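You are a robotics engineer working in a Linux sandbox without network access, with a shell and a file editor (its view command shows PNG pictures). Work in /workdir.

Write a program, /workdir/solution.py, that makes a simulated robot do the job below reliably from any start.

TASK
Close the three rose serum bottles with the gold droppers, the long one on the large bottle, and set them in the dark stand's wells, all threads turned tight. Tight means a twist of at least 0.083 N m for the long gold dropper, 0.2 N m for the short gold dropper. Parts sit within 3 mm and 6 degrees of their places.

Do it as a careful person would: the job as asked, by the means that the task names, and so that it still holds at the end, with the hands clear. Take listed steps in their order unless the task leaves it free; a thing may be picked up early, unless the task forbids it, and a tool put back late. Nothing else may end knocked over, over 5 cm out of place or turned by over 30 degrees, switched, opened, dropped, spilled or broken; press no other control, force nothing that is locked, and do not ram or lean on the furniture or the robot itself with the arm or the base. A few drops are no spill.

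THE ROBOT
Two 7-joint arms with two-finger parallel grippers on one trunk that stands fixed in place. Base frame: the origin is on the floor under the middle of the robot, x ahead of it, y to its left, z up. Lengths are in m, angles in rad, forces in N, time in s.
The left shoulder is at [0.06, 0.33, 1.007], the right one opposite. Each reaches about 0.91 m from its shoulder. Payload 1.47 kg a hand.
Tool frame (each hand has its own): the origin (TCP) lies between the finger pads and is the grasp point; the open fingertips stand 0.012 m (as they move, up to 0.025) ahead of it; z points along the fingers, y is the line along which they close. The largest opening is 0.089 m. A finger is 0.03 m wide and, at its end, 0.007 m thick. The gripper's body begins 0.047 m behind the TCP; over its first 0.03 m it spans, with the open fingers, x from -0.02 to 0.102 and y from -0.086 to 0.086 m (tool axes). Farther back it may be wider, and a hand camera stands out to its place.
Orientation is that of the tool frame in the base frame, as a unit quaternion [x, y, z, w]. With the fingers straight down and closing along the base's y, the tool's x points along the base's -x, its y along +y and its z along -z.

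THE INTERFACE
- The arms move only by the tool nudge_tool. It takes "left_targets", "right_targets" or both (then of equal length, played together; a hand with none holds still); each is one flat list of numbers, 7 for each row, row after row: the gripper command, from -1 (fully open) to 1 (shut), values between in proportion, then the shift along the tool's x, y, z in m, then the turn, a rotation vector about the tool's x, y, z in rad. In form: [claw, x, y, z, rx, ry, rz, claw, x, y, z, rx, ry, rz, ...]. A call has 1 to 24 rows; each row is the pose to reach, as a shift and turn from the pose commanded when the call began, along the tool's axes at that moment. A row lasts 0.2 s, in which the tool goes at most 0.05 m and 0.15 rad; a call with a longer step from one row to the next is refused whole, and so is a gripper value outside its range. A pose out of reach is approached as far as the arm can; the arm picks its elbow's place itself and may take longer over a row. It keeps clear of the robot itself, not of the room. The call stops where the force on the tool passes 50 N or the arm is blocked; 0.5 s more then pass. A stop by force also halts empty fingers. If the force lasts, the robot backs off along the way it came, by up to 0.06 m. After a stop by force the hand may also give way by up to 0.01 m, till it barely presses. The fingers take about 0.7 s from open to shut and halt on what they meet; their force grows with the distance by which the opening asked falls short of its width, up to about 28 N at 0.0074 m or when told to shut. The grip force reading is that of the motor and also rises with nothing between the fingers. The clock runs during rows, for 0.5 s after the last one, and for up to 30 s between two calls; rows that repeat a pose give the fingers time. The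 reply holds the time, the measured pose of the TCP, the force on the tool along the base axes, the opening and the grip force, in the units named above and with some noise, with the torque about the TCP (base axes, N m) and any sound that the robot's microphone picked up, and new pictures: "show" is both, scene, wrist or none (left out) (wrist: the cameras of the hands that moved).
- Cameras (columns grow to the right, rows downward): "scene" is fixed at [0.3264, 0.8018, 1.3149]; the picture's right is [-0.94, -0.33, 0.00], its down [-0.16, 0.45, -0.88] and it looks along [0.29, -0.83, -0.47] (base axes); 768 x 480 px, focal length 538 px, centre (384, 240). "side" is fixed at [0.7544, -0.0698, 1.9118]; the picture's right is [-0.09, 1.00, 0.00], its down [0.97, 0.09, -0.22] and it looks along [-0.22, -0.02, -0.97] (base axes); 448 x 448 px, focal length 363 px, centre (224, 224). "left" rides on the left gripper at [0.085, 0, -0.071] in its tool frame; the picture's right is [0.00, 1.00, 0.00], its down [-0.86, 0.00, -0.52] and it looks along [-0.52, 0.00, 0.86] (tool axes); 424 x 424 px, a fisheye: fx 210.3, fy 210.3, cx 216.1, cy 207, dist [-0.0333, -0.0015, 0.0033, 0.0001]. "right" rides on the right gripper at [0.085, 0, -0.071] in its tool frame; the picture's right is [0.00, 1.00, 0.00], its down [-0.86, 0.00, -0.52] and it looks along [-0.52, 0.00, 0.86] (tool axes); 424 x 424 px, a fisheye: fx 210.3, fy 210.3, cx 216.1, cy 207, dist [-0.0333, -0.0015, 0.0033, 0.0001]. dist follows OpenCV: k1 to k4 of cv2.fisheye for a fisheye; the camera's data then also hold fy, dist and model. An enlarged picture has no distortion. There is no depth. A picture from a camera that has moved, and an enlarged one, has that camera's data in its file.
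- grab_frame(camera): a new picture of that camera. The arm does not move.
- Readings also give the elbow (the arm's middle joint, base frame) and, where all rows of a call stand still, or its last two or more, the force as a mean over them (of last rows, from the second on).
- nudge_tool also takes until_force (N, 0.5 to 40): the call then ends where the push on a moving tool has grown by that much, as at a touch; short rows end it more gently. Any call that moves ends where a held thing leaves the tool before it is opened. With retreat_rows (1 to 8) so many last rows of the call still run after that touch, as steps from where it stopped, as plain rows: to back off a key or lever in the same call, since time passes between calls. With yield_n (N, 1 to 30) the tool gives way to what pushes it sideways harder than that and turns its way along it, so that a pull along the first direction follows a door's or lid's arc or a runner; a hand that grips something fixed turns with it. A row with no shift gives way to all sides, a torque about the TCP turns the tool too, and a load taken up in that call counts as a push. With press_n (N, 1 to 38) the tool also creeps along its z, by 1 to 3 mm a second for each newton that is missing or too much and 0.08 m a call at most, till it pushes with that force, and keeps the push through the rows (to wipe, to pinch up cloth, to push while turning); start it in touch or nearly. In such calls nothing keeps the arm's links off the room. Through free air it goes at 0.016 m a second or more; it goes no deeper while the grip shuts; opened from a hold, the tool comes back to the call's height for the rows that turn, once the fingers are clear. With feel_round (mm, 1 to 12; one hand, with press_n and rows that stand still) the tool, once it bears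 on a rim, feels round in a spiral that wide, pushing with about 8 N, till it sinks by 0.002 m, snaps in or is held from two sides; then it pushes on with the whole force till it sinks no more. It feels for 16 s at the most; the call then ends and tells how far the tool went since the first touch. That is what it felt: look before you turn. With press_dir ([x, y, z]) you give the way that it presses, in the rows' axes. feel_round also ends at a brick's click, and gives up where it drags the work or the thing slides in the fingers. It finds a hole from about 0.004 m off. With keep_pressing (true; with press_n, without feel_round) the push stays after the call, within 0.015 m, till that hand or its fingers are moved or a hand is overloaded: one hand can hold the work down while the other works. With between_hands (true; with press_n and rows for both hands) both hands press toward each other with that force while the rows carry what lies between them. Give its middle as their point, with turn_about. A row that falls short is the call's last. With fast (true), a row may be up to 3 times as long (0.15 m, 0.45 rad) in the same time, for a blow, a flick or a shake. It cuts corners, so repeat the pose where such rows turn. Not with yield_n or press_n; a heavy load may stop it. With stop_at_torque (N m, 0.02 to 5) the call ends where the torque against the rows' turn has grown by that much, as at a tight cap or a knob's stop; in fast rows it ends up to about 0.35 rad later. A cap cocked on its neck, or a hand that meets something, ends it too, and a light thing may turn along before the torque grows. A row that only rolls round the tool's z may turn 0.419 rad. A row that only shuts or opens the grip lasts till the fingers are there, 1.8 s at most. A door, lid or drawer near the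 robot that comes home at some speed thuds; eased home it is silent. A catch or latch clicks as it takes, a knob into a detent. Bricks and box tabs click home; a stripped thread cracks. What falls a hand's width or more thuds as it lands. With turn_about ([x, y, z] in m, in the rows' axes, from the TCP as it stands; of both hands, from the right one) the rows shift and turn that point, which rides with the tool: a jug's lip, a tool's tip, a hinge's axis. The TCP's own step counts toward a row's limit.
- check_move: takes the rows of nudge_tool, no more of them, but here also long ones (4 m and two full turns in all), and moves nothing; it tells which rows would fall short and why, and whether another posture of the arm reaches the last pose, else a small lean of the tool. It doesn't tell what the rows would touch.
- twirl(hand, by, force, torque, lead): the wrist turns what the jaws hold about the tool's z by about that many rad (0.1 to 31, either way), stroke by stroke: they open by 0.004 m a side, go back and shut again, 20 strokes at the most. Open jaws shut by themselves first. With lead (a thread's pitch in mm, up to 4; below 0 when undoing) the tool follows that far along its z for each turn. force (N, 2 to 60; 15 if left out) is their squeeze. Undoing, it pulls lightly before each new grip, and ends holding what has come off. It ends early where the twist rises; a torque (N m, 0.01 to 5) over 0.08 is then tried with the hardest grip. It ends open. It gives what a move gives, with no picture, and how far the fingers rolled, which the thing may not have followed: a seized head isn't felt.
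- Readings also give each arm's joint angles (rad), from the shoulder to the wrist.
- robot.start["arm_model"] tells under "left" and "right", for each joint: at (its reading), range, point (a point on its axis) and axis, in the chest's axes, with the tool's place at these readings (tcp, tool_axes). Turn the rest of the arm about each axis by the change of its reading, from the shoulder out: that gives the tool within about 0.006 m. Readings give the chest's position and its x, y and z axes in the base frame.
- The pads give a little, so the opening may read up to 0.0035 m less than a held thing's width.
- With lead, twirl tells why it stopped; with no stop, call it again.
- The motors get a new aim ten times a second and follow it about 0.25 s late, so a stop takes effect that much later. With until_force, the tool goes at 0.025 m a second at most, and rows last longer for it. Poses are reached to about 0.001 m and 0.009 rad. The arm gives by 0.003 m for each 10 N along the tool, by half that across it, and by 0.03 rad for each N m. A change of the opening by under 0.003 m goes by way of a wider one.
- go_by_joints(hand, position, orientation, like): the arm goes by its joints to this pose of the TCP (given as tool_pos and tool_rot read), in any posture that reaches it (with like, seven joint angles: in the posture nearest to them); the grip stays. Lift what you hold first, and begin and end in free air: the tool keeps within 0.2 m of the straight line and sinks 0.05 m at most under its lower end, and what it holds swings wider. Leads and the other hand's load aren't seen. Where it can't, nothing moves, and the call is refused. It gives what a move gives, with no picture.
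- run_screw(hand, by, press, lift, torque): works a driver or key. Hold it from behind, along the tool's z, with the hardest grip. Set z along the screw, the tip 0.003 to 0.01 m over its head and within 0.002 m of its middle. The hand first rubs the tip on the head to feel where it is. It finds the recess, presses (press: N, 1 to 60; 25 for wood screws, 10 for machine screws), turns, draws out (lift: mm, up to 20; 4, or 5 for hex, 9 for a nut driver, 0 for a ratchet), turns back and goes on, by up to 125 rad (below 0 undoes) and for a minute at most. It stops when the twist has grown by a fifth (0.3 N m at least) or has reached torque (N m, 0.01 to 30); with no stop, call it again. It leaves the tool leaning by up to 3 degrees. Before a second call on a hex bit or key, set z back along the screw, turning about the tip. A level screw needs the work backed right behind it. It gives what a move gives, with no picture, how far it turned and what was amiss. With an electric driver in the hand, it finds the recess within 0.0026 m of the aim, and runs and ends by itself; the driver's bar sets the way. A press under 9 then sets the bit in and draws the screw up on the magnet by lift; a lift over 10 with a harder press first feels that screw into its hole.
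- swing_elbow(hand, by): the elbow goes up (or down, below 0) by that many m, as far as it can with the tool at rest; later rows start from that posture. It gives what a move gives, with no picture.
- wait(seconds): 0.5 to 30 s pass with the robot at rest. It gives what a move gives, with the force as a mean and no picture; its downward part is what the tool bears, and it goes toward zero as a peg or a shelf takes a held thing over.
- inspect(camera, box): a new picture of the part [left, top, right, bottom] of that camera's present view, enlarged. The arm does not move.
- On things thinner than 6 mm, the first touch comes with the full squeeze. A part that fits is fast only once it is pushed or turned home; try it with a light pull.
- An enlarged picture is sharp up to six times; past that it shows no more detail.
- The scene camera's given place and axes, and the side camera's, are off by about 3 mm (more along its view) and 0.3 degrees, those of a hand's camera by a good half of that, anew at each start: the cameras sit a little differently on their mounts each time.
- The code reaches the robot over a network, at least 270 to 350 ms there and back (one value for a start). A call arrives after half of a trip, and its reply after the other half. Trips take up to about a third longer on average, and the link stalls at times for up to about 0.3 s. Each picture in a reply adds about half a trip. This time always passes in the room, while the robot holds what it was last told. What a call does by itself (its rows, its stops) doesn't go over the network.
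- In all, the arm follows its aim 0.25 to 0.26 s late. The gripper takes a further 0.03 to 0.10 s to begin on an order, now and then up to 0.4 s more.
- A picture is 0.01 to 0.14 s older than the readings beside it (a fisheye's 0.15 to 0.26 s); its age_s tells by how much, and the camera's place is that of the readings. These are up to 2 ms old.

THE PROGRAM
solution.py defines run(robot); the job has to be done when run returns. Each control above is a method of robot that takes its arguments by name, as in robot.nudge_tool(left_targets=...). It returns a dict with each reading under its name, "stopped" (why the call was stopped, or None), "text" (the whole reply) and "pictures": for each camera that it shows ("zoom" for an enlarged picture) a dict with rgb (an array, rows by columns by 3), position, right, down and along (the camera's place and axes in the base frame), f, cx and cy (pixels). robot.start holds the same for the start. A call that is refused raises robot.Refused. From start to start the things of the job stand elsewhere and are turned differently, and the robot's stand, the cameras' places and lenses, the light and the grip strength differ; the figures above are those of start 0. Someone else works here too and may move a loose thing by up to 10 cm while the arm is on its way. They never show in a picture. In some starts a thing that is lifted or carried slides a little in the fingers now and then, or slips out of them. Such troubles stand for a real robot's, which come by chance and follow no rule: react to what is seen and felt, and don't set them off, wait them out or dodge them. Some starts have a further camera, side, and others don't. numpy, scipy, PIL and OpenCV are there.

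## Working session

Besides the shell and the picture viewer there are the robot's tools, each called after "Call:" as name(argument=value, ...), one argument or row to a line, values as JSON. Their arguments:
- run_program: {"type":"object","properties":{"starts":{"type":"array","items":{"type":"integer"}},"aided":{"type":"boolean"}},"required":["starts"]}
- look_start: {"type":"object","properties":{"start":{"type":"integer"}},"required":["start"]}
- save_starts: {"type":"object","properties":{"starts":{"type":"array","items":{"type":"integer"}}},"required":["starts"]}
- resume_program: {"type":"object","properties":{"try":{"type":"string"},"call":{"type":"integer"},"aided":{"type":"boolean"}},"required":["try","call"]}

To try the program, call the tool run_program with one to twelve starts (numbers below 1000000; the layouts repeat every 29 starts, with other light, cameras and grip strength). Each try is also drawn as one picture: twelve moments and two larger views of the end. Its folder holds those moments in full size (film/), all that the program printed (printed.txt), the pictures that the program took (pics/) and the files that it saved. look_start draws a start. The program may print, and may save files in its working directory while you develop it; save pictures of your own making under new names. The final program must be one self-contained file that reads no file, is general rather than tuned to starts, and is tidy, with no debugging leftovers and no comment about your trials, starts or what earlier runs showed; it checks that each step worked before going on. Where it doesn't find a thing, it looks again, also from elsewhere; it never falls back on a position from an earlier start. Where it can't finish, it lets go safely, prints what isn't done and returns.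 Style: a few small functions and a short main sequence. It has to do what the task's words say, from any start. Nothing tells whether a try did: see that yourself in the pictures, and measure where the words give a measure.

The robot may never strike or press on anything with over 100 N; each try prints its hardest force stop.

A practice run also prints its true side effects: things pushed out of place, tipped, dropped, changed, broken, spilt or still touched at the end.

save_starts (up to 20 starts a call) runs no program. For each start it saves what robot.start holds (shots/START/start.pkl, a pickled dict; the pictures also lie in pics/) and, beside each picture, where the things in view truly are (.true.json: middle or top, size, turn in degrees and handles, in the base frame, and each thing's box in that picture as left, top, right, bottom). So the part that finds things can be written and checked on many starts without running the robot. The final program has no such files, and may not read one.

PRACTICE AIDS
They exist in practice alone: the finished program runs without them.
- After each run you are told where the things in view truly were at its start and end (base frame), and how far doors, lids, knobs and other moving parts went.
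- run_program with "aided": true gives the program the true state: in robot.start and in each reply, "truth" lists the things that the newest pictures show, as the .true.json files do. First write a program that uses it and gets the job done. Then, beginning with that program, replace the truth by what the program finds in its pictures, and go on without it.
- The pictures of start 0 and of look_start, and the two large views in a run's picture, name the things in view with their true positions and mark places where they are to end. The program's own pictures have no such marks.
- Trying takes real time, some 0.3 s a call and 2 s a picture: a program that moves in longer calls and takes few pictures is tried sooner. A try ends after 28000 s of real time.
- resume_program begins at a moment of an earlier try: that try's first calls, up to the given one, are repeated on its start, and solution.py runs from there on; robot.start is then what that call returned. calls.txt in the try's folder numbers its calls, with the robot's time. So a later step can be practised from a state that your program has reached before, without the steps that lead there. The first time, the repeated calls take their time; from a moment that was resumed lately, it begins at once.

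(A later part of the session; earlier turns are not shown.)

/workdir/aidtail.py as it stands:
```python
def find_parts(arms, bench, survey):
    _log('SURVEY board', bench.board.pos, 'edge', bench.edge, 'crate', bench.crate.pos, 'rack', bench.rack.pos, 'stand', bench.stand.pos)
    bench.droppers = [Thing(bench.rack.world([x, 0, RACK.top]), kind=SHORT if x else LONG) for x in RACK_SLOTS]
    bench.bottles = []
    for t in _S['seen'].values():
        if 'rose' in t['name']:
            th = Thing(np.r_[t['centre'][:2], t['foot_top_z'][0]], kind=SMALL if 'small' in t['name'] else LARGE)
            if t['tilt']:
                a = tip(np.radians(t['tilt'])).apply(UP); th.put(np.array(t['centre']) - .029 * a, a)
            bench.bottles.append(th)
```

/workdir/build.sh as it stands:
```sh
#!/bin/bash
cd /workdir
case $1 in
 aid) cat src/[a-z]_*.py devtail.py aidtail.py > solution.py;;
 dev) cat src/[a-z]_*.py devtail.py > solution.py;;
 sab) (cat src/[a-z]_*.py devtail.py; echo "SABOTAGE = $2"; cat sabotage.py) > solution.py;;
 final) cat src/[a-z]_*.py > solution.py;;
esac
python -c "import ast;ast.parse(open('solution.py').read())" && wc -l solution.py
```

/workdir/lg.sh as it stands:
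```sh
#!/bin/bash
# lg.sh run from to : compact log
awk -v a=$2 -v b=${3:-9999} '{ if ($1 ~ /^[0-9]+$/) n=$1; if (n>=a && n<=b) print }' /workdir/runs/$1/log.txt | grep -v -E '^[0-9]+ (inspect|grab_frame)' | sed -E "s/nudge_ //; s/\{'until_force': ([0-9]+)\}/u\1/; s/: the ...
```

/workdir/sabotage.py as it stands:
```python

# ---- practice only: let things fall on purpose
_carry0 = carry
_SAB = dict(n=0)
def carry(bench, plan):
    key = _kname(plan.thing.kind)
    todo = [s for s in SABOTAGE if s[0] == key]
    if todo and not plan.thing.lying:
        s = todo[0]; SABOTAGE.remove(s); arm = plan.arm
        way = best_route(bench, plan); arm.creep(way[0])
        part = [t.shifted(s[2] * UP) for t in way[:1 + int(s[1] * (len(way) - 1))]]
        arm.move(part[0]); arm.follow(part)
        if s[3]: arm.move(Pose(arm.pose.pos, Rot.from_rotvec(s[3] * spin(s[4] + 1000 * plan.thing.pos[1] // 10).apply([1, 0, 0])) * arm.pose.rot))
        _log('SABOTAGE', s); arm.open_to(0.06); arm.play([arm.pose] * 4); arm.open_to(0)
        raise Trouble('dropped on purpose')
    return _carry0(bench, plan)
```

Call:
run_program(
  starts=[22],
  aided=true,
)

```text
start 22: the program ran to its end; ended at 1540 s after 611 calls; force stops 0; side effects: none; picture: runs/015_start22/film.png
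truly, at the start (base frame, m): dark wooden stand middle [0.679, 0.035, 0.773], turned -89.0 degrees; large rose serum bottle middle [0.71, 0.206, 0.819], turned -47.0 degrees; small rose serum bottle middle [0.563, -0.153, 0.792], turned -32.0 degrees; small rose serum bottle middle [0.613, 0.058, 0.792], turned 16.0 degrees; long gold dropper middle [0.668, -0.16, 0.831], turned -89.0 degrees; short gold dropper middle [0.667, -0.112, 0.857], turned -89.0 degrees; short gold dropper middle [0.669, -0.208, 0.857], turned -89.0 degrees; dropper teat middle [0.667, -0.11, 0.896], slid to -0.0 (shut 0.0, open 0.002); dropper teat middle [0.667, -0.114, 0.896], slid to -0.0 (shut 0.0, open 0.002); dropper teat middle [0.669, -0.21, 0.896], slid to -0.0 (shut 0.0, open 0.002); dropper teat middle [0.669, -0.206, 0.896], slid to -0.0 (shut 0.0, open 0.002); cream work board middle [0.629, 0.039, 0.759], turned -89.0 degrees; dropper teat middle [0.668, -0.162, 0.898], slid to -0.0 (shut 0.0, open 0.002); dropper teat middle [0.668, -0.158, 0.898], slid to -0.0 (shut 0.0, open 0.002); pipette holder middle [0.668, -0.16, 0.815], turned -89.0 degrees; empty spare bottle middle [0.784, 0.171, 0.79], turned -50.0 degrees
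truly, at the end (base frame, m): dark wooden stand middle [0.679, 0.035, 0.773], turned -89.0 degrees; large rose serum bottle middle [0.679, 0.079, 0.826], turned -50.0 degrees; small rose serum bottle middle [0.68, 0.024, 0.799], turned -18.0 degrees; small rose serum bottle middle [0.68, -0.023, 0.799], turned 46.0 degrees; long gold dropper middle [0.679, 0.079, 0.833], turned 137.0 degrees; short gold dropper middle [0.68, -0.023, 0.804], turned 102.0 degrees; short gold dropper middle [0.68, 0.024, 0.804], turned 60.0 degrees
truly, parts that move: dropper teat slides from 0 (shut) to 2 (open) mm: -0 at the start, -0 to -0 on the way, -0 at the end; kitchen scale tare button slides from 0 (shut) to 2 (open) mm: -0 at the start, -0 to -0 on the way, -0 at the end
[75] Trouble: the right hand was stopped on its way (stopped in row 9 (right hand): the held thing left the tool; the commanded pose is now the measured one)
[206] UNDO short dropper [(-0.011, -0.25, 0.19), (-0.035, -0.3, 0.21), (-0.06, -0.3, 0.25), (-0.087, -0.3, 0.24), (-0.112, -0.3, 0.27), (-0.137, -0.25, 0.26), (-0.165, -0.26, 0.27), (-0.188, -0.26, 0.2), (-0.216, -0.22, 0.18), (-0.237, -0.19, 0.15), (-0.267, -0.16, 0.15), (-0.29, -0.15, 0.17)]
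[341] UNDO short dropper [(-0.019, -0.25, 0.22), (-0.044, -0.21, 0.2), (-0.067, -0.28, 0.33), (-0.093, -0.35, 0.33), (-0.114, -0.32, 0.33), (-0.14, -0.31, 0.29), (-0.172, -0.3, 0.29), (-0.189, -0.23, 0.25), (-0.218, -0.2, 0.24), (-0.246, -0.23, 0.24), (-0.275, -0.15, 0.22), (-0.297, -0.18, 0.15)]
[467] UNDO long dropper [(-0.013, -0.13, 0.15), (-0.043, -0.13, 0.15), (-0.069, -0.1, 0.09), (-0.092, -0.13, 0.16), (-0.121, -0.13, 0.12), (-0.143, -0.13, 0.1), (-0.169, -0.11, 0.11), (-0.194, -0.1, 0.13), (-0.216, -0.11, 0.07), (-0.245, -0.09, 0.1), (-0.268, -0.12, 0.04), (-0.293, -0.08, 0.06)]
```

```bash
cd /workdir; W=210 ./lg.sh 015_start22 62 84; grep -E "FOUND|BENCH" runs/015_start22/log.txt | cut -c1-150; ./build.sh sab "[('SHORT',0.5,0,0,0),('LONG',0.5,0,0,0),('CSMALL',0.5,0.02,0.4,4.0),('CLARGE',0.5,0.02,0.4,2.0)]"
```

```text
62 t=171.8 r 24  p [0.5639,-0.1535,0.9548] F [-0.9,-0.5,-0.1] w 0.0889 q [-0.0,0.2,0.4,1.8,-0.1,1.1,-1.4] ez 1.28 
64 t=176.3 r 15  p [0.5611,-0.1529,0.9554] F [-0.1,0.7,0.5] w 0.0889 q [0.1,0.2,0.2,1.8,-0.1,1.1,0.1] ez 1.2821 
   FIT SMALL [ 0.5629 -0.1534  0.7645] moved [0.4 0.1 0.4] tilt 0.0 sc [0.41 0.48] err [-0.1 -0.4  1.5] true [0.563,-0.153,0.792] tilt 0 yaw -32.0 d065_019
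   FIT SMALL [ 0.5636 -0.1532  0.7643] moved [ 0.6  0.2 -0.1] tilt 0.8 sc [0.41 0.48] err [ 0.2 -0.4  1.3] true [0.563,-0.153,0.792] tilt 0 yaw -32.0 d065_020
66 t=179.1 r 3  p [0.5597,-0.155,0.9553] F [-0.1,0.3,0.0] w 0.0294 q [0.1,0.1,0.2,2.0,-0.0,0.9,0.1] ez 1.2925 
67 t=184.8 r 24 u5 p [0.5595,-0.1531,0.8537] F [-0.3,0.7,0.0] w 0.0294 q [0.1,0.2,0.2,2.1,-0.1,0.6,0.2] ez 1.2762 
68 t=187.1 r 7 u5 p [0.5612,-0.153,0.8333] F [0.0,0.3,0.0] w 0.0294 q [0.2,0.3,0.2,2.1,-0.1,0.5,0.2] ez 1.2723 
69 t=188.4 r 2 u5 p [0.5601,-0.1546,0.8326] F [0.0,-0.3,0.3] w 0.0294 q [0.2,0.3,0.2,2.2,-0.1,0.5,0.2] ez 1.2733 
70 t=189.7 r 2 u5 p [0.559,-0.154,0.8334] F [0.4,0.0,0.9] w 0.0294 q [0.2,0.3,0.2,2.2,-0.1,0.5,0.2] ez 1.2735 
71 t=191.0 r 2 u5 p [0.5601,-0.1548,0.8325] F [0.1,-0.1,-0.3] w 0.0294 q [0.2,0.3,0.2,2.2,-0.1,0.5,0.2] ez 1.2729 
72 t=192.3 r 1  p [0.56,-0.1547,0.8326] F [0.3,-1.5,0.6] w 0.0155 q [0.2,0.3,0.2,2.2,-0.1,0.5,0.2] ez 1.276 
>> carry ->[ 0.5474 -0.0549  0.8311] pitch 10 cpu 29
73 t=195.2 r 5 u5 p [0.5607,-0.1543,0.8485] F [-0.4,-0.3,-0.7] w 0.0155 q [0.1,0.3,0.2,2.1,-0.1,0.6,0.2] ez 1.2782 
   FIT SMALL [ 0.5638 -0.1537  0.7797] moved [ 0.   0.  -0.6] tilt 0.2 sc [0.27] err [ 0.8 -0.6  0.7] true [0.563,-0.153,0.808] tilt 1 yaw -32.0 d074_021
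75 t=199.9 r 9  p [0.5468,-0.0559,0.8488] F [0.1,-0.3,0.3] w 0.0001 q [0.2,0.3,0.3,2.0,-0.2,0.6,0.1] ez 1.2681 ['stopped in row 9 (right hand): the held thing left the tool; the commanded pose is now the measur
!! carry the right hand was stopped on its way (stopped in row 9 (right hand): the held thing left the tool; the commanded pose is now the measured one)
!! transfer the right hand was stopped on its way (stopped in row 9 (right hand): the held thing left the tool; the commanded pose is now the measured one)
PRINT Trouble: the right hand was stopped on its way (stopped in row 9 (right hand): the held thing left the tool; the commanded pose is now the measured one)
>> let_go cpu 31
76 t=201.2 r 1  p [0.5468,-0.056,0.8489] F [-0.7,-0.2,0.0] w 0.02 q [0.2,0.3,0.3,2.0,-0.2,0.6,0.1] ez 1.2681 
77 t=203.5 r 7  p [0.547,-0.0557,0.9556] F [-0.1,-0.2,0.3] w 0.02 q [0.2,0.2,0.3,1.9,-0.1,0.9,0.0] ez 1.2834 
78 t=207.8 r 17  p [0.3596,-0.5202,1.0806] F [-0.6,-1.0,-0.6] w 0.02 q [-0.3,-0.4,-0.2,2.1,-0.1,1.4,0.1] ez 1.2947 
>> look_round cpu 31
79 t=210.6 l 10  p [0.5993,0.3984,1.0491] F [0.2,0.6,-0.7] w 0.0888 q [-0.5,0.2,0.4,1.5,-0.1,1.4,0.1] ez 1.2781 
81 t=213.3 l 6  p [0.601,0.24,1.0518] F [0.4,-0.4,-0.2] w 0.0888 q [-0.3,0.3,0.6,1.5,-0.2,1.4,0.1] ez 1.2751 
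83 t=216.1 l 7  p [0.5984,0.0802,1.0498] F [0.5,0.2,0.0] w 0.0888 q [0.0,0.5,0.6,1.2,-0.3,1.5,0.6] ez 1.2432 
   BENCH board [0.628 0.038 0.763] edge 0.480 crate [0.802 0.15  0.755] rack [ 0.666 -0.16   0.763] stand [0.6783 0.0348 0.762 ] missing []
   FOUND SMALL [ 0.5625 -0.1536  0.7641] tilt 0 False
   FOUND SMALL [0.6124 0.0573 0.7632] tilt 0 False
   FOUND LARGE [0.7095 0.2065 0.7628] tilt 0 False
   FOUND SHORT [ 0.6688 -0.2079  0.8676] tilt 0 False
   FOUND LONG [ 0.6679 -0.1604  0.8676] tilt 0 False
   FOUND SHORT [ 0.667  -0.1127  0.8674] tilt 0 False
   BENCH board [0.628 0.038 0.763] edge 0.480 crate [0.802 0.15  0.755] rack [ 0.666 -0.16   0.763] stand [0.6783 0.0347 0.7623] missing []
   FOUND SMALL [ 0.5507 -0.0777  0.7642] tilt 0 False
   FOUND LARGE [0.7094 0.2064 0.7622] tilt 0 False
   FOUND SMALL [0.6126 0.0573 0.7638] tilt 0 False
   FOUND SHORT [ 0.6688 -0.2081  0.8676] tilt 0 False
   FOUND LONG [ 0.6678 -0.1605  0.8673] tilt 0 False
   FOUND SHORT [ 0.6667 -0.1126  0.8668] tilt 0 False
1396 solution.py
```

Call:
run_program(
  starts=[1,4,10,12],
  aided=true,
)

```text
start 1: the program ran to its end; ended at 1772 s after 635 calls; force stops 0; side effects: none; picture: runs/016_start1/film.png
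truly, at the start (base frame, m): dark wooden stand middle [0.653, 0.086, 0.773], turned -42.0 degrees; large rose serum bottle middle [0.664, 0.322, 0.819], turned -57.0 degrees; small rose serum bottle middle [0.531, -0.025, 0.792], turned 133.0 degrees; small rose serum bottle middle [0.609, -0.035, 0.792], turned 13.0 degrees; long gold dropper middle [0.661, -0.139, 0.831], turned -87.0 degrees; short gold dropper middle [0.659, -0.091, 0.857], turned -87.0 degrees; short gold dropper middle [0.664, -0.187, 0.857], turned -87.0 degrees; dropper teat middle [0.659, -0.089, 0.896], slid to -0.0 (shut 0.0, open 0.002); cream work board middle [0.615, 0.059, 0.759], turned -87.0 degrees; dropper teat middle [0.661, -0.137, 0.898], slid to -0.0 (shut 0.0, open 0.002); dropper teat middle [0.664, -0.185, 0.896], slid to -0.0 (shut 0.0, open 0.002); pipette holder middle [0.661, -0.139, 0.815], turned -87.0 degrees; empty spare bottle middle [0.784, 0.221, 0.79], turned -50.0 degrees; small funnel middle [0.79, 0.055, 0.78], turned -90.0 degrees; empty spare bottle middle [0.784, 0.262, 0.79], turned -90.0 degrees
truly, at the end (base frame, m): dark wooden stand middle [0.654, 0.085, 0.773], turned -42.0 degrees; large rose serum bottle middle [0.555, -0.124, 0.819], turned -102.0 degrees; small rose serum bottle middle [0.531, -0.025, 0.792], turned 133.0 degrees; small rose serum bottle middle [0.661, 0.077, 0.799], turned -40.0 degrees; long gold dropper middle [0.595, -0.119, 0.771], turned -3.0 degrees; short gold dropper middle [0.661, 0.077, 0.804], turned 77.0 degrees; short gold dropper middle [0.585, -0.082, 0.773], turned -5.0 degrees
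truly, parts that move: dropper teat slides from 0 (shut) to 2 (open) mm: -0 at the start, -0 to -0 on the way, -0 at the end; kitchen scale tare button slides from 0 (shut) to 2 (open) mm: -0 at the start, -0 to -0 on the way, -0 at the end; stir knob turns from 0 (shut) to 180 (open) degrees: 0 at the start, 0 to 0 on the way, 0 at the end
[123] Trouble: dropped on purpose
[307] Trouble: dropped on purpose
[386] Trouble: dropped on purpose
[491] Trouble: some of the work is left
[563] Trouble: some of the work is left
[634] Trouble: some of the work is left
[634] Not done: a small bottle is not closed tight; a large bottle is not closed tight; a small bottle is not in its well; a large bottle is not in its well

start 4: the program ran to its end; ended at 1812 s after 664 calls; force stops 0; side effects: none; picture: runs/016_start4/film.png
truly, at the start (base frame, m): dark wooden stand middle [0.584, -0.036, 0.773], turned 73.0 degrees; large rose serum bottle middle [0.497, 0.032, 0.819], turned -94.0 degrees; small rose serum bottle middle [0.639, 0.162, 0.792], turned 120.0 degrees; small rose serum bottle middle [0.61, 0.248, 0.792], turned 65.0 degrees; long gold dropper middle [0.593, -0.22, 0.831], turned -93.0 degrees; short gold dropper middle [0.595, -0.172, 0.857], turned -93.0 degrees; short gold dropper middle [0.591, -0.268, 0.857], turned -93.0 degrees; cream work board middle [0.567, -0.019, 0.759], turned -93.0 degrees; dropper teat middle [0.595, -0.17, 0.896], slid to -0.0 (shut 0.0, open 0.002); dropper teat middle [0.595, -0.174, 0.896], slid to -0.0 (shut 0.0, open 0.002); dropper teat middle [0.593, -0.218, 0.898], slid to -0.0 (shut 0.0, open 0.002); dropper teat middle [0.593, -0.222, 0.898], slid to -0.0 (shut 0.0, open 0.002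); empty spare bottle middle [0.734, 0.221, 0.79], turned -50.0 degrees; small funnel middle [0.74, 0.055, 0.78], turned -90.0 degrees; empty spare bottle middle [0.734, 0.262, 0.79], turned -90.0 degrees; empty spare bottle middle [0.776, 0.179, 0.79], turned 70.0 degrees
truly, at the end (base frame, m): dark wooden stand middle [0.585, -0.036, 0.773], turned 73.0 degrees; large rose serum bottle middle [0.497, 0.033, 0.819], turned -94.0 degrees; small rose serum bottle middle [0.486, -0.064, 0.792], turned 90.0 degrees; small rose serum bottle middle [0.498, 0.166, 0.792], turned 66.0 degrees; long gold dropper middle [0.557, -0.13, 0.791], turned 14.0 degrees; short gold dropper middle [0.486, -0.064, 0.797], turned 58.0 degrees; short gold dropper middle [0.498, 0.166, 0.797], turned 109.0 degrees; dropper teat middle [0.497, 0.168, 0.836], slid to -0.0 (shut 0.0, open 0.002)
truly, parts that move: dropper teat slides from 0 (shut) to 2 (open) mm: -0 at the start, -0 to 0.7 on the way, -0 at the end; kitchen scale tare button slides from 0 (shut) to 2 (open) mm: -0 at the start, -0 to -0 on the way, -0 at the end; heat knob turns from 0 (shut) to 180 (open) degrees: 0 at the start, 0 to 0 on the way, 0 at the end; stir knob turns from 0 (shut) to 180 (open) degrees: 0 at the start, 0 to 0 on the way, 0 at the end
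[143] Trouble: the short dropper did not go home
[401] Trouble: dropped on purpose
[461] Trouble: there is no room to move the long dropper
[534] Trouble: the long dropper did not come to rest
[600] Trouble: there is no way for the long dropper
[661] Trouble: the right hand was stopped on its way (stopped in row 13 (right hand): the force on the tool changed by as much as was asked; the commanded pose now lies on the row's line, as far along as the tool got)
[661] Not done: a large bottle is not closed tight; a small bottle is not in its well; a large bottle is not in its well; a small bottle is not in its well

start 10: the program ran to its end; ended at 3030 s after 1107 calls; force stops 0; side effects: none; picture: runs/016_start10/film.png
truly, at the start (base frame, m): dark wooden stand middle [0.728, 0.084, 0.773], turned -101.0 degrees; large rose serum bottle middle [0.581, 0.298, 0.819], turned 170.0 degrees; small rose serum bottle middle [0.637, 0.072, 0.792], turned -131.0 degrees; small rose serum bottle middle [0.643, 0.144, 0.792], turned -9.0 degrees; long gold dropper middle [0.7, -0.145, 0.831], turned -88.0 degrees; short gold dropper middle [0.698, -0.097, 0.857], turned -88.0 degrees; short gold dropper middle [0.702, -0.193, 0.857], turned -88.0 degrees; dropper teat middle [0.702, -0.195, 0.896], slid to -0.0 (shut 0.0, open 0.002); dropper teat middle [0.701, -0.191, 0.896], slid to -0.0 (shut 0.0, open 0.002); dropper teat middle [0.7, -0.147, 0.898], slid to -0.0 (shut 0.0, open 0.002); dropper teat middle [0.7, -0.143, 0.898], slid to -0.0 (shut 0.0, open 0.002); dropper teat middle [0.698, -0.099, 0.896], slid to -0.0 (shut 0.0, open 0.002); pipette holder middle [0.7, -0.145, 0.815], turned -88.0 degrees; cream work board middle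 [0.657, 0.054, 0.759], turned -88.0 degrees
truly, at the end (base frame, m): dark wooden stand middle [0.728, 0.084, 0.773], turned -101.0 degrees; large rose serum bottle middle [0.737, 0.128, 0.826], turned 2.0 degrees; small rose serum bottle middle [0.677, 0.112, 0.775], turned 165.0 degrees; small rose serum bottle middle [0.644, 0.144, 0.792], turned -9.0 degrees; long gold dropper middle [0.737, 0.128, 0.833], turned -55.0 degrees; short gold dropper middle [0.679, 0.117, 0.775], turned -16.0 degrees; short gold dropper middle [0.633, -0.089, 0.773], turned -87.0 degrees
truly, parts that move: dropper teat slides from 0 (shut) to 2 (open) mm: -0 at the start, -0 to -0 on the way, -0 at the end; kitchen scale tare button slides from 0 (shut) to 2 (open) mm: -0 at the start, -0 to -0 on the way, -0 at the end; stir knob turns from 0 (shut) to 180 (open) degrees: 0 at the start, 0 to 0 on the way, 0 at the end; heat knob turns from 0 (shut) to 180 (open) degrees: 0 at the start, 0 to 0 on the way, 0 at the end
[118] Trouble: dropped on purpose
[363] Trouble: dropped on purpose
[551] Trouble: dropped on purpose
[714] Trouble: dropped on purpose
[947] Trouble: some of the work is left
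[1106] Trouble: some of the work is left
[1106] Not done: a short dropper was not found; a small bottle is not closed tight; a small bottle is not closed tight; a small bottle is not in its well; a small bottle is not in its well

start 12: the program ran to its end; ended at 2739 s after 986 calls; force stops 0; side effects: none; picture: runs/016_start12/film.png
truly, at the start (base frame, m): dark wooden stand middle [0.692, 0.134, 0.773], turned -96.0 degrees; large rose serum bottle middle [0.598, 0.15, 0.819], turned -72.0 degrees; small rose serum bottle middle [0.591, -0.079, 0.792], turned -95.0 degrees; small rose serum bottle middle [0.709, 0.335, 0.792], turned 141.0 degrees; long gold dropper middle [0.7, -0.116, 0.831], turned -92.0 degrees; short gold dropper middle [0.702, -0.068, 0.857], turned -92.0 degrees; short gold dropper middle [0.698, -0.164, 0.857], turned -92.0 degrees; dropper teat middle [0.698, -0.166, 0.896], slid to -0.0 (shut 0.0, open 0.002); dropper teat middle [0.7, -0.118, 0.898], slid to -0.0 (shut 0.0, open 0.002); dropper teat middle [0.702, -0.07, 0.896], slid to -0.0 (shut 0.0, open 0.002); pipette holder middle [0.7, -0.116, 0.815], turned -92.0 degrees
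truly, at the end (base frame, m): dark wooden stand middle [0.692, 0.134, 0.773], turned -96.0 degrees; large rose serum bottle middle [0.593, -0.072, 0.819], turned -110.0 degrees; small rose serum bottle middle [0.698, -0.18, 0.896], turned 115.0 degrees; small rose serum bottle middle [0.709, 0.335, 0.792], turned 141.0 degrees; long gold dropper middle [0.642, -0.181, 0.773], turned -63.0 degrees; short gold dropper middle [0.698, -0.18, 0.901], turned -85.0 degrees; short gold dropper middle [0.643, -0.083, 0.791], turned -113.0 degrees
truly, parts that move: dropper teat slides from 0 (shut) to 2 (open) mm: -0 at the start, -0 to -0 on the way, -0 at the end; kitchen scale tare button slides from 0 (shut) to 2 (open) mm: -0 at the start, -0 to -0 on the way, -0 at the end
[133] Trouble: dropped on purpose
[383] Trouble: dropped on purpose
[525] Trouble: dropped on purpose
[717] Trouble: the short dropper did not go home
[849] Trouble: some of the work is left
[983] Trouble: the right hand was stopped on its way (stopped in row 8 (right hand): the held thing left the tool; the commanded pose is now the measured one)
[983] Not done: a long dropper was not found; a large bottle is not closed tight; a small bottle is not closed tight; a small bottle is not closed tight; a large bottle is not in its well; a small bottle is not in its well; a small bottle is not in its well
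```

```bash
cd /workdir; for s in 1 4 10 12; do echo == $s; grep -E "SABOT|FOUND.*tilt [1-9][0-9]|PRINT|>> (transfer|search|stand_up|park)|missing \['" runs/016_start$s/log.txt | sed -E 's/BENCH.*missing/missing/; s/ cpu [0-9]+//' | cut -c1-130 | uniq; done
```

```text
== 1
>> search
>> stand_up
>> transfer small bottle@[ 0.6084 -0.0341  0.7632] ->[0.5371 0.0459 0.763 ]
>> transfer short dropper@[ 0.6641 -0.1863  0.8669] ->[0.5366 0.0457 0.8145]
SABOTAGE ('SHORT', 0.5, 0, 0, 0)
PRINT Trouble: dropped on purpose
>> search
   FOUND SHORT [ 0.6005 -0.1031  0.7736] tilt 88 False
>> stand_up
>> transfer short dropper@[ 0.659  -0.0909  0.8668] ->[0.5364 0.0455 0.8143]
>> transfer large bottle@[0.6638 0.3221 0.7639] ->[ 0.5555 -0.1234  0.763 ]
>> transfer long dropper@[ 0.6616 -0.1386  0.8669] ->[ 0.5544 -0.1236  0.868 ]
SABOTAGE ('LONG', 0.5, 0, 0, 0)
PRINT Trouble: dropped on purpose
>> search
   FOUND SHORT [ 0.5992 -0.081   0.7734] tilt 82 False
   FOUND LONG [ 0.584  -0.0891  0.7764] tilt 97 False
>> stand_up
>> transfer small bottle@[0.5363 0.0451 0.7634] ->[0.6624 0.0779 0.7708]
SABOTAGE ('CSMALL', 0.5, 0.02, 0.4, 4.0)
PRINT Trouble: dropped on purpose
>> search
   FOUND LONG [ 0.5991 -0.0835  0.7756] tilt 82 False
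   FOUND SHORT [ 0.5836 -0.0911  0.7736] tilt 89 False
>> stand_up
>> transfer small bottle@[0.5876 0.0632 0.763 ] ->[0.6622 0.0777 0.7704]
PRINT Trouble: some of the work is left
>> search
   FOUND SHORT [ 0.5994 -0.0812  0.7734] tilt 82 False
   FOUND LONG [ 0.5837 -0.089   0.775 ] tilt 83 False
>> stand_up
PRINT Trouble: some of the work is left
>> search
   FOUND LONG [ 0.5988 -0.0835  0.7755] tilt 80 False
   FOUND SHORT [ 0.5837 -0.0911  0.7736] tilt 90 False
>> stand_up
PRINT Trouble: some of the work is left
PRINT Not done: a small bottle is not closed tight; a large bottle is not closed tight; a small bottle is not in its well; a large
== 4
>> search
>> stand_up
>> transfer small bottle@[0.6095 0.2478 0.7632] ->[0.498  0.1659 0.763 ]
>> transfer short dropper@[ 0.5913 -0.2676  0.8669] ->[0.4981 0.1663 0.8141]
SABOTAGE ('SHORT', 0.5, 0, 0, 0)
PRINT Trouble: the short dropper did not go home
>> search
>> stand_up
>> transfer short dropper@[ 0.5908 -0.2783  0.8669] ->[0.4976 0.1662 0.8133]
>> transfer small bottle@[0.6387 0.1622 0.7627] ->[ 0.486  -0.0638  0.763 ]
>> transfer short dropper@[ 0.6104 -0.1823  0.867 ] ->[ 0.486  -0.0633  0.8142]
>> transfer long dropper@[ 0.6016 -0.2292  0.867 ] ->[0.4972 0.0328 0.8684]
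SABOTAGE ('LONG', 0.5, 0, 0, 0)
PRINT Trouble: dropped on purpose
>> search
   FOUND LONG [ 0.6346 -0.0535  0.7768] tilt 101 False
>> stand_up
>> transfer long dropper@[ 0.6346 -0.0535  0.7768] ->[0.6033 0.1658 0.776 ]
PRINT Trouble: there is no room to move the long dropper
>> search
   FOUND LONG [ 0.6344 -0.0527  0.7767] tilt 101 False
>> stand_up
>> transfer long dropper@[ 0.6344 -0.0527  0.7767] ->[0.6033 0.1658 0.776 ]
PRINT Trouble: the long dropper did not come to rest
>> search
   FOUND LONG [0.6017 0.1601 0.7757] tilt 84 False
>> stand_up
>> transfer long dropper@[0.6017 0.1601 0.7757] ->[ 0.59  -0.275  0.871]
PRINT Trouble: there is no way for the long dropper
>> search
   FOUND LONG [ 0.5676 -0.0967  0.782 ] tilt 100 False
>> stand_up
>> transfer long dropper@[ 0.5676 -0.0967  0.782 ] ->[ 0.59  -0.275  0.871]
PRINT Trouble: the right hand was stopped on its way (stopped in row 13 (right hand): the force on the tool changed by as much as 
PRINT Not done: a large bottle is not closed tight; a small bottle is not in its well; a large bottle is not in its well; a small 
== 10
>> search
>> stand_up
>> transfer small bottle@[0.6373 0.0717 0.7633] ->[0.5772 0.0312 0.763 ]
>> transfer short dropper@[ 0.7016 -0.1928  0.8663] ->[0.5775 0.0309 0.8146]
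SABOTAGE ('SHORT', 0.5, 0, 0, 0)
PRINT Trouble: dropped on purpose
>> search
   missing ['short dropper']
>> stand_up
>> transfer short dropper@[ 0.698  -0.0973  0.8666] ->[0.5772 0.0298 0.8144]
>> transfer large bottle@[0.5811 0.2975 0.7631] ->[ 0.5895 -0.0484  0.763 ]
>> transfer long dropper@[ 0.6999 -0.1451  0.8667] ->[ 0.5899 -0.0492  0.8683]
SABOTAGE ('LONG', 0.5, 0, 0, 0)
PRINT Trouble: dropped on purpose
>> search
   FOUND SHORT [ 0.6433 -0.0892  0.7736] tilt 89 False
   FOUND LONG [ 0.6659 -0.029   0.7759] tilt 90 False
>> stand_up
>> transfer long dropper@[ 0.6659 -0.029   0.7759] ->[ 0.7005 -0.1919  0.871 ]
>> transfer long dropper@[ 0.7003 -0.1909  0.867 ] ->[ 0.5898 -0.0489  0.868 ]
>> transfer small bottle@[0.5769 0.0296 0.7625] ->[0.7255 0.0727 0.7702]
SABOTAGE ('CSMALL', 0.5, 0.02, 0.4, 4.0)
PRINT Trouble: dropped on purpose
>> search
   FOUND SHORT [ 0.6429 -0.0888  0.7736] tilt 90 False
   FOUND SHORT [0.6783 0.1295 0.7683] tilt 69 False
>> stand_up
>> transfer large bottle@[ 0.5892 -0.0486  0.7631] ->[0.7367 0.1285 0.7699]
SABOTAGE ('CLARGE', 0.5, 0.02, 0.4, 2.0)
PRINT Trouble: dropped on purpose
>> search
   missing ['short dropper']
   FOUND CLARGE [0.6617 0.0071 0.787 ] tilt 92 True
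>> stand_up
>> transfer large bottle@[0.6617 0.0071 0.787 ] ->[0.5974 0.0119 0.763 ]
>> transfer large bottle@[0.5969 0.012  0.7625] ->[0.7369 0.1284 0.7704]
PRINT Trouble: some of the work is left
>> search
   missing ['short dropper']
   FOUND SHORT [ 0.6427 -0.0885  0.7736] tilt 90 False
>> stand_up
PRINT Trouble: some of the work is left
PRINT Not done: a short dropper was not found; a small bottle is not closed tight; a small bottle is not closed tight; a small bot
== 12
>> search
>> stand_up
>> transfer small bottle@[ 0.591  -0.0783  0.7656] ->[ 0.5894 -0.0032  0.763 ]
>> transfer short dropper@[ 0.6976 -0.1634  0.867 ] ->[ 0.5902 -0.0033  0.816 ]
SABOTAGE ('SHORT', 0.5, 0, 0, 0)
PRINT Trouble: dropped on purpose
>> search
   missing ['short dropper']
>> stand_up
>> transfer short dropper@[ 0.702  -0.0689  0.8679] ->[ 0.5899 -0.0036  0.8155]
>> transfer large bottle@[0.5975 0.15   0.7635] ->[ 0.5961 -0.0835  0.763 ]
>> transfer long dropper@[ 0.6998 -0.1164  0.8679] ->[ 0.5959 -0.0827  0.8689]
SABOTAGE ('LONG', 0.5, 0, 0, 0)
PRINT Trouble: dropped on purpose
>> search
   missing ['short dropper']
   FOUND LONG [ 0.6113 -0.1977  0.7758] tilt 86 False
>> stand_up
>> transfer small bottle@[ 0.5888 -0.0026  0.763 ] ->[0.6912 0.1224 0.7706]
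SABOTAGE ('CSMALL', 0.5, 0.02, 0.4, 4.0)
PRINT Trouble: dropped on purpose
>> search
   missing ['short dropper', 'long dropper']
   FOUND SHORT [0.6142 0.0064 0.7741] tilt 92 False
>> stand_up
>> transfer short dropper@[0.6142 0.0064 0.7741] ->[0.6092 0.0061 0.774 ]
PRINT Trouble: the short dropper did not go home
>> search
   missing ['short dropper', 'long dropper']
>> stand_up
PRINT Trouble: some of the work is left
>> search
   missing ['long dropper']
   FOUND SHORT [ 0.6076 -0.1985  0.7711] tilt 65 False
>> stand_up
>> park_one
>> transfer large bottle@[ 0.5957 -0.0827  0.7646] ->[0.6692 0.004  0.763 ]
PRINT Trouble: the right hand was stopped on its way (stopped in row 8 (right hand): the held thing left the tool; the commanded p
PRINT Not done: a long dropper was not found; a large bottle is not closed tight; a small bottle is not closed tight; a small bott
```

```bash
cd /workdir; grep -n "SABOT" runs/016_start4/log.txt; W=190 ./lg.sh 016_start4 116 146
```

```text
165:SABOTAGE ('SHORT', 0.5, 0, 0, 0)
541:SABOTAGE ('LONG', 0.5, 0, 0, 0)
116 t=283.9 r 20 u5 p [0.5912,-0.2686,0.9737] F [1.2,0.3,0.0] w 0.0209 q [-0.9,0.5,1.2,1.7,-0.5,1.3,-0.6] ez 1.2607 
117 t=285.2 r 2  p [0.5899,-0.2665,0.9744] F [-0.3,-0.4,-0.9] w 0.0209 q [-0.9,0.5,1.2,1.7,-0.5,1.3,-0.6] ez 1.2633 
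118 t=289.6 r 18  p [0.5758,-0.0133,0.8686] F [0.6,-0.3,-0.7] w 0.0209 q [-0.1,0.8,0.9,1.5,-0.7,1.2,0.0] ez 1.1949 
SABOTAGE ('SHORT',0.5,0,0,0)
119 t=291.1 r 1  p [0.5758,-0.0135,0.8688] F [-0.8,0.3,0.1] w 0.0606 q [-0.1,0.8,0.9,1.5,-0.7,1.2,0.0] ez 1.1949 
120 t=292.7 r 4  p [0.5758,-0.0135,0.8688] F [0.5,0.0,-0.3] w 0.0606 q [-0.1,0.8,0.9,1.5,-0.7,1.2,0.0] ez 1.1949 
121 t=294.3 r 1  p [0.5758,-0.0136,0.8688] F [0.4,0.3,0.5] w 0.0092 q [-0.1,0.8,0.9,1.5,-0.7,1.2,0.0] ez 1.1949 
>> carry ->[ 0.5916 -0.2655  0.9006] pitch -0 cpu 32
122 t=297.0 r 2 u5 p [0.5758,-0.0138,0.8712] F [-0.6,-0.1,-0.4] w 0.0092 q [-0.1,0.8,0.9,1.5,-0.7,1.2,0.0] ez 1.1955 
123 t=302.2 r 21  p [0.5503,-0.2279,0.9581] F [-0.3,-0.2,0.3] w 0.0092 q [-1.0,0.5,1.4,1.9,-0.5,1.2,-0.7] ez 1.2593 
   FIT SHORT [ 0.5501 -0.2285  0.92  ] moved [ 0.   0.  12.8] tilt 0.3 sc [0.2] err [ 1.   3.5 10. ] true [0.549,-0.232,0.9] tilt 9 yaw -85.0 d124_031
125 t=305.8 r 7  p [0.5912,-0.2646,0.9637] F [0.3,0.5,0.3] w 0.0092 q [-0.9,0.6,1.3,1.7,-0.6,1.3,-0.8] ez 1.2486 
>> set_down ->[ 0.5916 -0.2655  0.9091] pitch -0 cpu 34
   FIT SHORT [ 0.5911 -0.265   0.9255] moved [ 0.   0.  12.7] tilt 0.1 sc [0.2] err [1.1 4.  9.5] true [0.59,-0.269,0.906] tilt 9 yaw -82.0 d126_032
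127 t=308.0 r 3 u3 p [0.5916,-0.2655,0.956] F [0.3,0.9,0.6] w 0.0092 q [-0.9,0.6,1.3,1.8,-0.6,1.3,-0.8] ez 1.2449 
   FIT SHORT [ 0.5915 -0.2659  0.9179] moved [ 0.   0.  12.8] tilt 0.1 sc [0.18] err [0.5 4.1 9.9] true [0.591,-0.27,0.898] tilt 9 yaw -82.0 d128_033
129 t=310.1 r 3 u3 p [0.5912,-0.2648,0.9469] F [0.9,-0.2,0.2] w 0.0092 q [-0.9,0.6,1.3,1.8,-0.6,1.2,-0.8] ez 1.2428 
130 t=311.4 r 2 u5 p [0.5919,-0.2662,0.9469] F [0.1,0.8,-0.2] w 0.0092 q [-0.9,0.6,1.3,1.8,-0.6,1.2,-0.8] ez 1.2428 
131 t=312.7 r 2 u5 p [0.5919,-0.2661,0.947] F [-0.6,0.8,-0.2] w 0.0092 q [-0.9,0.6,1.3,1.8,-0.6,1.2,-0.8] ez 1.2428 
132 t=313.9 r 2 u5 p [0.5916,-0.2653,0.9481] F [-0.2,0.2,0.1] w 0.0092 q [-0.9,0.6,1.3,1.8,-0.6,1.2,-0.8] ez 1.2428 
   FIT SHORT [ 0.5915 -0.2657  0.9097] moved [ 0.   0.  12.5] tilt 0.1 sc [0.21] err [1.5 4.3 9.7] true [0.59,-0.27,0.89] tilt 9 yaw -82.0 d133_034
134 t=317.3 r 9 u3 p [0.5911,-0.2644,0.9179] F [-0.9,1.1,1.0] w 0.0092 q [-0.9,0.6,1.2,1.8,-0.6,1.2,-0.8] ez 1.2373 
135 t=318.6 r 2 u5 p [0.5915,-0.2649,0.9179] F [-0.6,2.0,0.1] w 0.0092 q [-0.9,0.6,1.2,1.8,-0.6,1.2,-0.8] ez 1.2346 
136 t=319.8 r 2 u5 p [0.5919,-0.2668,0.9191] F [-0.2,1.9,0.6] w 0.0092 q [-0.9,0.6,1.2,1.8,-0.6,1.2,-0.8] ez 1.2346 
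137 t=321.1 r 2 u5 p [0.5914,-0.266,0.9179] F [-1.2,0.4,0.2] w 0.0092 q [-0.9,0.6,1.2,1.8,-0.6,1.2,-0.8] ez 1.238 
   FIT SHORT [ 0.5913 -0.2664  0.8796] moved [ 0.   0.  12.5] tilt 0.1 sc [0.19] err [1.3 3.6 9.6] true [0.59,-0.27,0.86] tilt 9 yaw -82.0 d138_035
139 t=323.2 r 3 u3 p [0.5918,-0.2659,0.9168] F [-0.9,-0.4,1.3] w 0.0092 q [-0.9,0.6,1.2,1.8,-0.6,1.2,-0.8] ez 1.2382 ["stopped in row 3 (right hand)
140 t=324.6 r 2 u5 p [0.5919,-0.2657,0.9167] F [-1.0,0.9,1.2] w 0.0092 q [-0.9,0.6,1.2,1.8,-0.6,1.2,-0.8] ez 1.2382 ["stopped in row 2 (right hand)
   FIT SHORT [ 0.5918 -0.2661  0.8785] moved [ 0.   0.  12.7] tilt 0.1 sc [0.2] err [1.8 3.9 9.5] true [0.59,-0.27,0.859] tilt 9 yaw -82.0 d141_036
142 t=342.5 r 3 {'press_n': 5} p [0.5935,-0.2676,0.9156] F [1.8,1.4,4.3] w 0.0092 q [-0.9,0.6,1.2,1.8,-0.6,1.1,-0.8] ez 1.2431 ['the right tool went since the first touch: [0.0014,-0.0018,-0
   FIT SHORT [ 0.5939 -0.2679  0.8803] moved [ 0.   0.  15.5] tilt 0.7 sc [0.08] err [ 2.   9.1 13.3] true [0.592,-0.277,0.857] tilt 2 yaw -79.0 d143_037
!! set_down the short dropper did not go home
!! transfer the short dropper did not go home
!! close_bottle the short dropper did not go home
PRINT Trouble: the short dropper did not go home
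>> let_go cpu 35
144 t=344.4 r 24 u3 p [0.5931,-0.2678,0.9154] F [-0.1,1.0,0.5] w 0.0092 q [-0.9,0.6,1.2,1.8,-0.6,1.1,-0.8] ez 1.2431 ["stopped in row 2 (right hand)
145 t=346.1 r 1  p [0.5926,-0.2691,0.9155] F [-0.8,0.6,0.6] w 0.0292 q [-0.9,0.6,1.2,1.8,-0.6,1.2,-0.8] ez 1.2431 
146 t=347.6 r 3  p [0.5932,-0.2687,0.955] F [1.0,0.4,0.3] w 0.0292 q [-0.9,0.5,1.2,1.8,-0.5,1.2,-0.8] ez 1.2514 
```

```bash
cd /workdir; ls runs/016_start1/ | grep -E "d(1[5-8][0-9]|3[3-7][0-9])" | tr '\n' ' '; echo; grep -E "FIT .* tilt ([6-9][0-9]|1[0-9][0-9])\." runs/016_start1/log.txt | awk '{print $NF}' | cut -c1-4 | uniq | tr '\n' ' '; for s in 10 12 4; do echo; grep -E "FIT .* tilt ([6-9][0-9]|1[0-9][0-9])\." runs/016_start$s/log.txt | awk '{print $NF}' | cut -c1-4 | uniq | tr '\n' ' '; done
```

```text
d155_031_wide.pkl d159_032_fit.pkl d159_033_fit.pkl d159_034_fit.pkl d159_035_fit.pkl d159_036_fit.pkl d159_037_fit.pkl d164_038_fit.pkl d164_039_fit.pkl d164_040_fit.pkl d168_041_fit.pkl d168_042_fit.pkl d168_043_fit.pkl d173_044_fit.pkl d173_045_fit.pkl d173_046_fit.pkl d177_047_fit.pkl d177_048_fit.pkl d177_049_fit.pkl d177_050_fit.pkl d177_051_fit.pkl d177_052_fit.pkl d177_053_fit.pkl d177_054_fit.pkl d186_055_fit.pkl d186_056_fit.pkl d339_080_wide.pkl d343_081_fit.pkl d343_082_fit.pkl d343_083_fit.pkl d343_084_fit.pkl d343_085_fit.pkl d343_086_fit.pkl d347_087_fit.pkl d347_088_fit.pkl d347_089_fit.pkl d351_090_fit.pkl d351_091_fit.pkl d351_092_fit.pkl d356_093_fit.pkl d356_094_fit.pkl d356_095_fit.pkl d361_096_fit.pkl d361_097_fit.pkl d361_098_fit.pkl d361_099_fit.pkl d361_100_fit.pkl d361_101_fit.pkl d361_102_fit.pkl d361_103_fit.pkl d365_104_fit.pkl d365_105_fit.pkl d365_106_fit.pkl d365_107_fit.pkl d365_108_fit.pkl d365_109_fit.pkl d365_110_fit.pkl d365_111_fit.pkl d370_112_fit.pkl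 d370_113_fit.pkl d374_114_fit.pkl d374_115_fit.pkl 
d177 d361 d365 d437 d441 d540 d544 d611 d615 
d418 d422 d426 d602 d607 d611 d644 d650 d654 d688 d694 d769 d774 d779 d783 d816 d821 d825 d858 d863 d867 d871 d995 d100 d103 d104 d108 d109 
d437 d471 d505 d578 d582 d586 d621 d625 d629 d663 d667 d673 d683 d686 d689 d902 d936 d970 
d456 d461 d510 d516 d525 d527 d532 d585 d592 d654 d658 
```

```bash
cd /workdir; for d in runs/0{04,05,06,07,08,09,10,11,12,15}_start*; do [ -f $d/log.txt ] && awk -v d=$d '/^>> (transfer|carry)/ && $2=="transfer" {k=$3" "$4; n++} /^[0-9]+ .*held thing left/ || /slipped out/ {print d, n, k, $1, $2}' $d/log.txt | cut -c1-100 | sed 's/@.*\] / /' | head -3; done; ls -d runs/0{04,05,06,07,08,09,10,11,12,15}_start* | wc -l; ls runs | cut -c1-3 | uniq -c | tr '\n' ' '
```

```text
runs/011_start32 1 small bottle@[0.6303 72 t=190.8
runs/011_start32 4 small bottle@[0.6298 226 t=624.2
runs/011_start45 9 large bottle@[ 417 t=1088.0
runs/012_start45 5 large bottle@[0.6158 267 t=698.9
runs/012_start45 6 large bottle@[0.6158 323 t=853.3
runs/015_start22 1 small bottle@[ 75 t=199.9
42
      1 003       1 004       1 005       4 006       2 007       2 008       2 009      12 010      12 011       5 012       4 013       2 014       1 015       4 016 
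```

```bash
cd /workdir; for d in runs/0{10,11,12,15}_start*; do awk -v d=${d#runs/} '/FIT/ && /moved \[ ?-?0\. +-?0\. +-?[0-9.]+ *\]/ && /sc \[[0-9.-]+\]/ { match($0,/moved \[[^]]*\]/); s=substr($0,RSTART+7,RLENGTH-8); split(s,a," "); if (a[3]<-2.5) out=out" "$2":"a[3]"@"substr($NF,2,3) } END {if (out) print d, out}' $d/log.txt; done; grep -h "PRINT" runs/01[012]_start*/log.txt | cut -c1-90 | sort | uniq -c | sort -rn | head -20
```

```text
011_start39  CSMALL:-6.@399 CSMALL:-3.3@514
011_start9  CSMALL:-2.7@394
012_start23  SMALL:-3.7@072
012_start32  SMALL:-3.7@076
012_start39  SMALL:-7.1@170
012_start8  SMALL:-4.1@078
     19 PRINT Trouble: the stand is not where it was
      6 PRINT Trouble: the right hand missed the long dropper
      5 PRINT Trouble: the right hand missed the large bottle
      4 PRINT Not done: a large bottle is not in its well; a small bottle is not in its well; a sm
      3 PRINT Trouble: the left hand met something on its way
      3 PRINT Not done: a small bottle is not in its well; a large bottle is not in its well; a sm
      2 PRINT Trouble: some of the work is left
      1 PRINT Trouble: the left hand was stopped on its way (stopped in row 9 (left hand): the hel
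      1 PRINT Trouble: the left hand was stopped on its way (stopped in row 1 (left hand): the hel
      1 PRINT Trouble: the left hand missed the large bottle
      1 PRINT Trouble: the left hand did not get through: stopped in row 9 (left hand): the force 
      1 PRINT Trouble: the left hand did not get through: stopped in row 3 (left hand): the force 
      1 PRINT Trouble: the left hand did not get through: out of reach
      1 PRINT Trouble: the left hand could not reach its place
      1 PRINT Trouble: the large bottle did not go home
      1 PRINT Not done: a small bottle was not found; a large bottle was not found
      1 PRINT Not done: a small bottle is not closed tight; a large bottle is not in its well; a s
      1 PRINT Not done: a large bottle is not in its well
      1 PRINT Not done: a large bottle is not closed tight; a large bottle is not in its well; a s
      1 PRINT Not done: 
```

```bash
cd /workdir; awk '/SABOTAGE \(.CSMALL/ {p=1} p && /FIT|FOUND|BENCH|search/ {print} /stand_up/ && p {exit}' runs/016_start10/log.txt | grep -v -E "FIT (SHORT|LONG)" | cut -c1-170;  awk '/SABOTAGE \(.CSMALL/ {p=1} p && /FIT|FOUND|BENCH|search/ {print} /stand_up/ && p {exit}' runs/016_start12/log.txt | grep -v -E "FIT (SHORT|LONG)" | cut -c1-170
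```

```text
>> search cpu 269
   FIT LARGE [ 0.5876 -0.0506  0.7572] moved [-1.2 -1.8 -1.2] tilt 0.0 sc [0.14 0.24] err [-1.4 -1.6 -5.8] true [0.589, -0.049, 0.819] tilt 0 yaw 139.0 d588_149
   FIT CLARGE [ 0.5892 -0.0486  0.7631] moved [0.4 0.2 4.7] tilt 0.0 sc [0.53 0.52] err [0.2 0.4 0.1] true [0.589, -0.049, 0.819] tilt 0 yaw 139.0 d588_150
   FIT CLARGE [ 0.589  -0.049   0.7631] moved [-0.3 -0.4  0. ] tilt 0.3 sc [0.53 0.52] err [0.1 0.2 0.1] true [0.589, -0.049, 0.819] tilt 0 yaw 139.0 d588_151
   FIT SMALL [0.6434 0.1439 0.7631] moved [ 0.5 -0.6  5.5] tilt 0.0 sc [0.45 0.47] err [-0.6 -0.1  0.1] true [0.644, 0.144, 0.792] tilt 0 yaw -9.0 d593_152
   FIT CSMALL [0.6427 0.1443 0.7547] moved [-0.1 -0.2 -2.9] tilt 0.0 sc [0.28 0.23] err [-1.3  0.3 -8.3] true [0.644, 0.144, 0.792] tilt 0 yaw -9.0 d593_153
   FIT SMALL [0.6434 0.1432 0.7631] moved [ 0.  -0.8  0. ] tilt 0.9 sc [0.46 0.46] err [-0.6 -0.4  0.1] true [0.644, 0.144, 0.792] tilt 0 yaw -9.0 d593_154
   FIT SMALL [0.6855 0.1317 0.7414] moved [  4.1   0.7 -10.8] tilt 0.0 sc [0.15 0.26] err [ 8.5 19.7 -4.6] true [0.677, 0.112, 0.775] tilt 90 yaw 165.0 d597_155
   FIT CSMALL [0.682  0.1332 0.7598] moved [0.6 2.1 7.6] tilt 0.0 sc [0.08 0.06] err [ 5.  21.2 13.8] true [0.677, 0.112, 0.775] tilt 90 yaw 165.0 d597_156
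   FIT SMALL [0.6807 0.1399 0.7394] moved [-4.9  8.2 -2. ] tilt 9.0 sc [0.28 0.46] err [ 5.8 23.9 -6.9] true [0.677, 0.112, 0.775] tilt 90 yaw 165.0 d597_157
>> search cpu 276
>> search cpu 347
>> search cpu 410
   BENCH board [0.656 0.054 0.763] edge 0.530 crate [0.848 0.248 0.755] rack [ 0.698 -0.144  0.763] stand [0.7275 0.0843 0.762 ] missing []
   FOUND CLARGE [ 0.5892 -0.0486  0.7631] tilt 0 True
   FOUND SMALL [0.6434 0.1439 0.7631] tilt 0 False
   FOUND SMALL [0.6807 0.1399 0.7394] tilt 9 False
   FOUND SHORT [ 0.6429 -0.0888  0.7736] tilt 90 False
   FOUND SHORT [0.6783 0.1295 0.7683] tilt 69 False
>> search cpu 263
   FIT LARGE [ 0.5955 -0.0828  0.7638] moved [-0.1  0.3  2.1] tilt 0.0 sc [0.49 0.45] err [-0.5  0.2  0.8] true [0.596, -0.083, 0.819] tilt 0 yaw -100.0 d562_150
   FIT CLARGE [ 0.5948 -0.083   0.7607] moved [-0.8  0.1 -1. ] tilt 0.0 sc [0.2 0.2] err [-1.2 -0.  -2.3] true [0.596, -0.083, 0.819] tilt 0 yaw -100.0 d562_151
   FIT LARGE [ 0.5954 -0.0827  0.7638] moved [-0.1  0.1 -0. ] tilt 0.1 sc [0.5  0.45] err [-0.5  0.2  0.8] true [0.596, -0.083, 0.819] tilt 0 yaw -100.0 d562_152
   FIT SMALL [0.7088 0.3347 0.7631] moved [-0.2  0.1  5.1] tilt 0.0 sc [0.46 0.43] err [-0.2 -0.3  0.1] true [0.709, 0.335, 0.792] tilt 0 yaw 141.0 d568_153
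   FIT CSMALL [0.7082 0.3349 0.7534] moved [-0.8  0.3 -4.6] tilt 0.0 sc [0.23 0.29] err [-0.8 -0.1 -9.6] true [0.709, 0.335, 0.792] tilt 0 yaw 141.0 d568_154
   FIT SMALL [0.7091 0.3339 0.7631] moved [ 0.2 -0.9  0. ] tilt 1.1 sc [0.46 0.44] err [-0.1 -0.6  0.1] true [0.709, 0.335, 0.792] tilt 0 yaw 141.0 d568_155
   FIT SMALL [ 0.6004 -0.2021  0.7414] moved [ -1.9  -0.9 -10.8] tilt 0.0 sc [0.22 0.19] err [ -23.6 -220.1   -4.6] true [0.624, 0.018, 0.775] tilt 90 yaw -40.0 d573_156
   FIT CSMALL [ 0.6047 -0.1951  0.7471] moved [ 2.3  6.2 -5.1] tilt 0.0 sc [0.2  0.06] err [ -19.3 -213.1    1.1] true [0.624, 0.018, 0.775] tilt 90 yaw -40.0 d573_157
   FIT SMALL [ 0.5955 -0.2012  0.738 ] moved [-4.9  0.9 -3.4] tilt 6.8 sc [0.37 0.31] err [ -25.1 -219.8   -8.2] true [0.624, 0.018, 0.775] tilt 90 yaw -40.0 d573_158
>> search cpu 269
>> search cpu 369
>> search cpu 473
   BENCH board [0.672 0.084 0.763] edge 0.530 crate [0.848 0.298 0.755] rack [ 0.698 -0.118  0.763] stand [0.6918 0.1343 0.7617] missing ['short dropper', 'long dropper']
   FOUND LARGE [ 0.5955 -0.0828  0.7638] tilt 0 False
   FOUND SMALL [0.7088 0.3347 0.7631] tilt 0 False
   FOUND SMALL [ 0.5955 -0.2012  0.738 ] tilt 7 False
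   FOUND SHORT [0.6142 0.0064 0.7741] tilt 92 False
```

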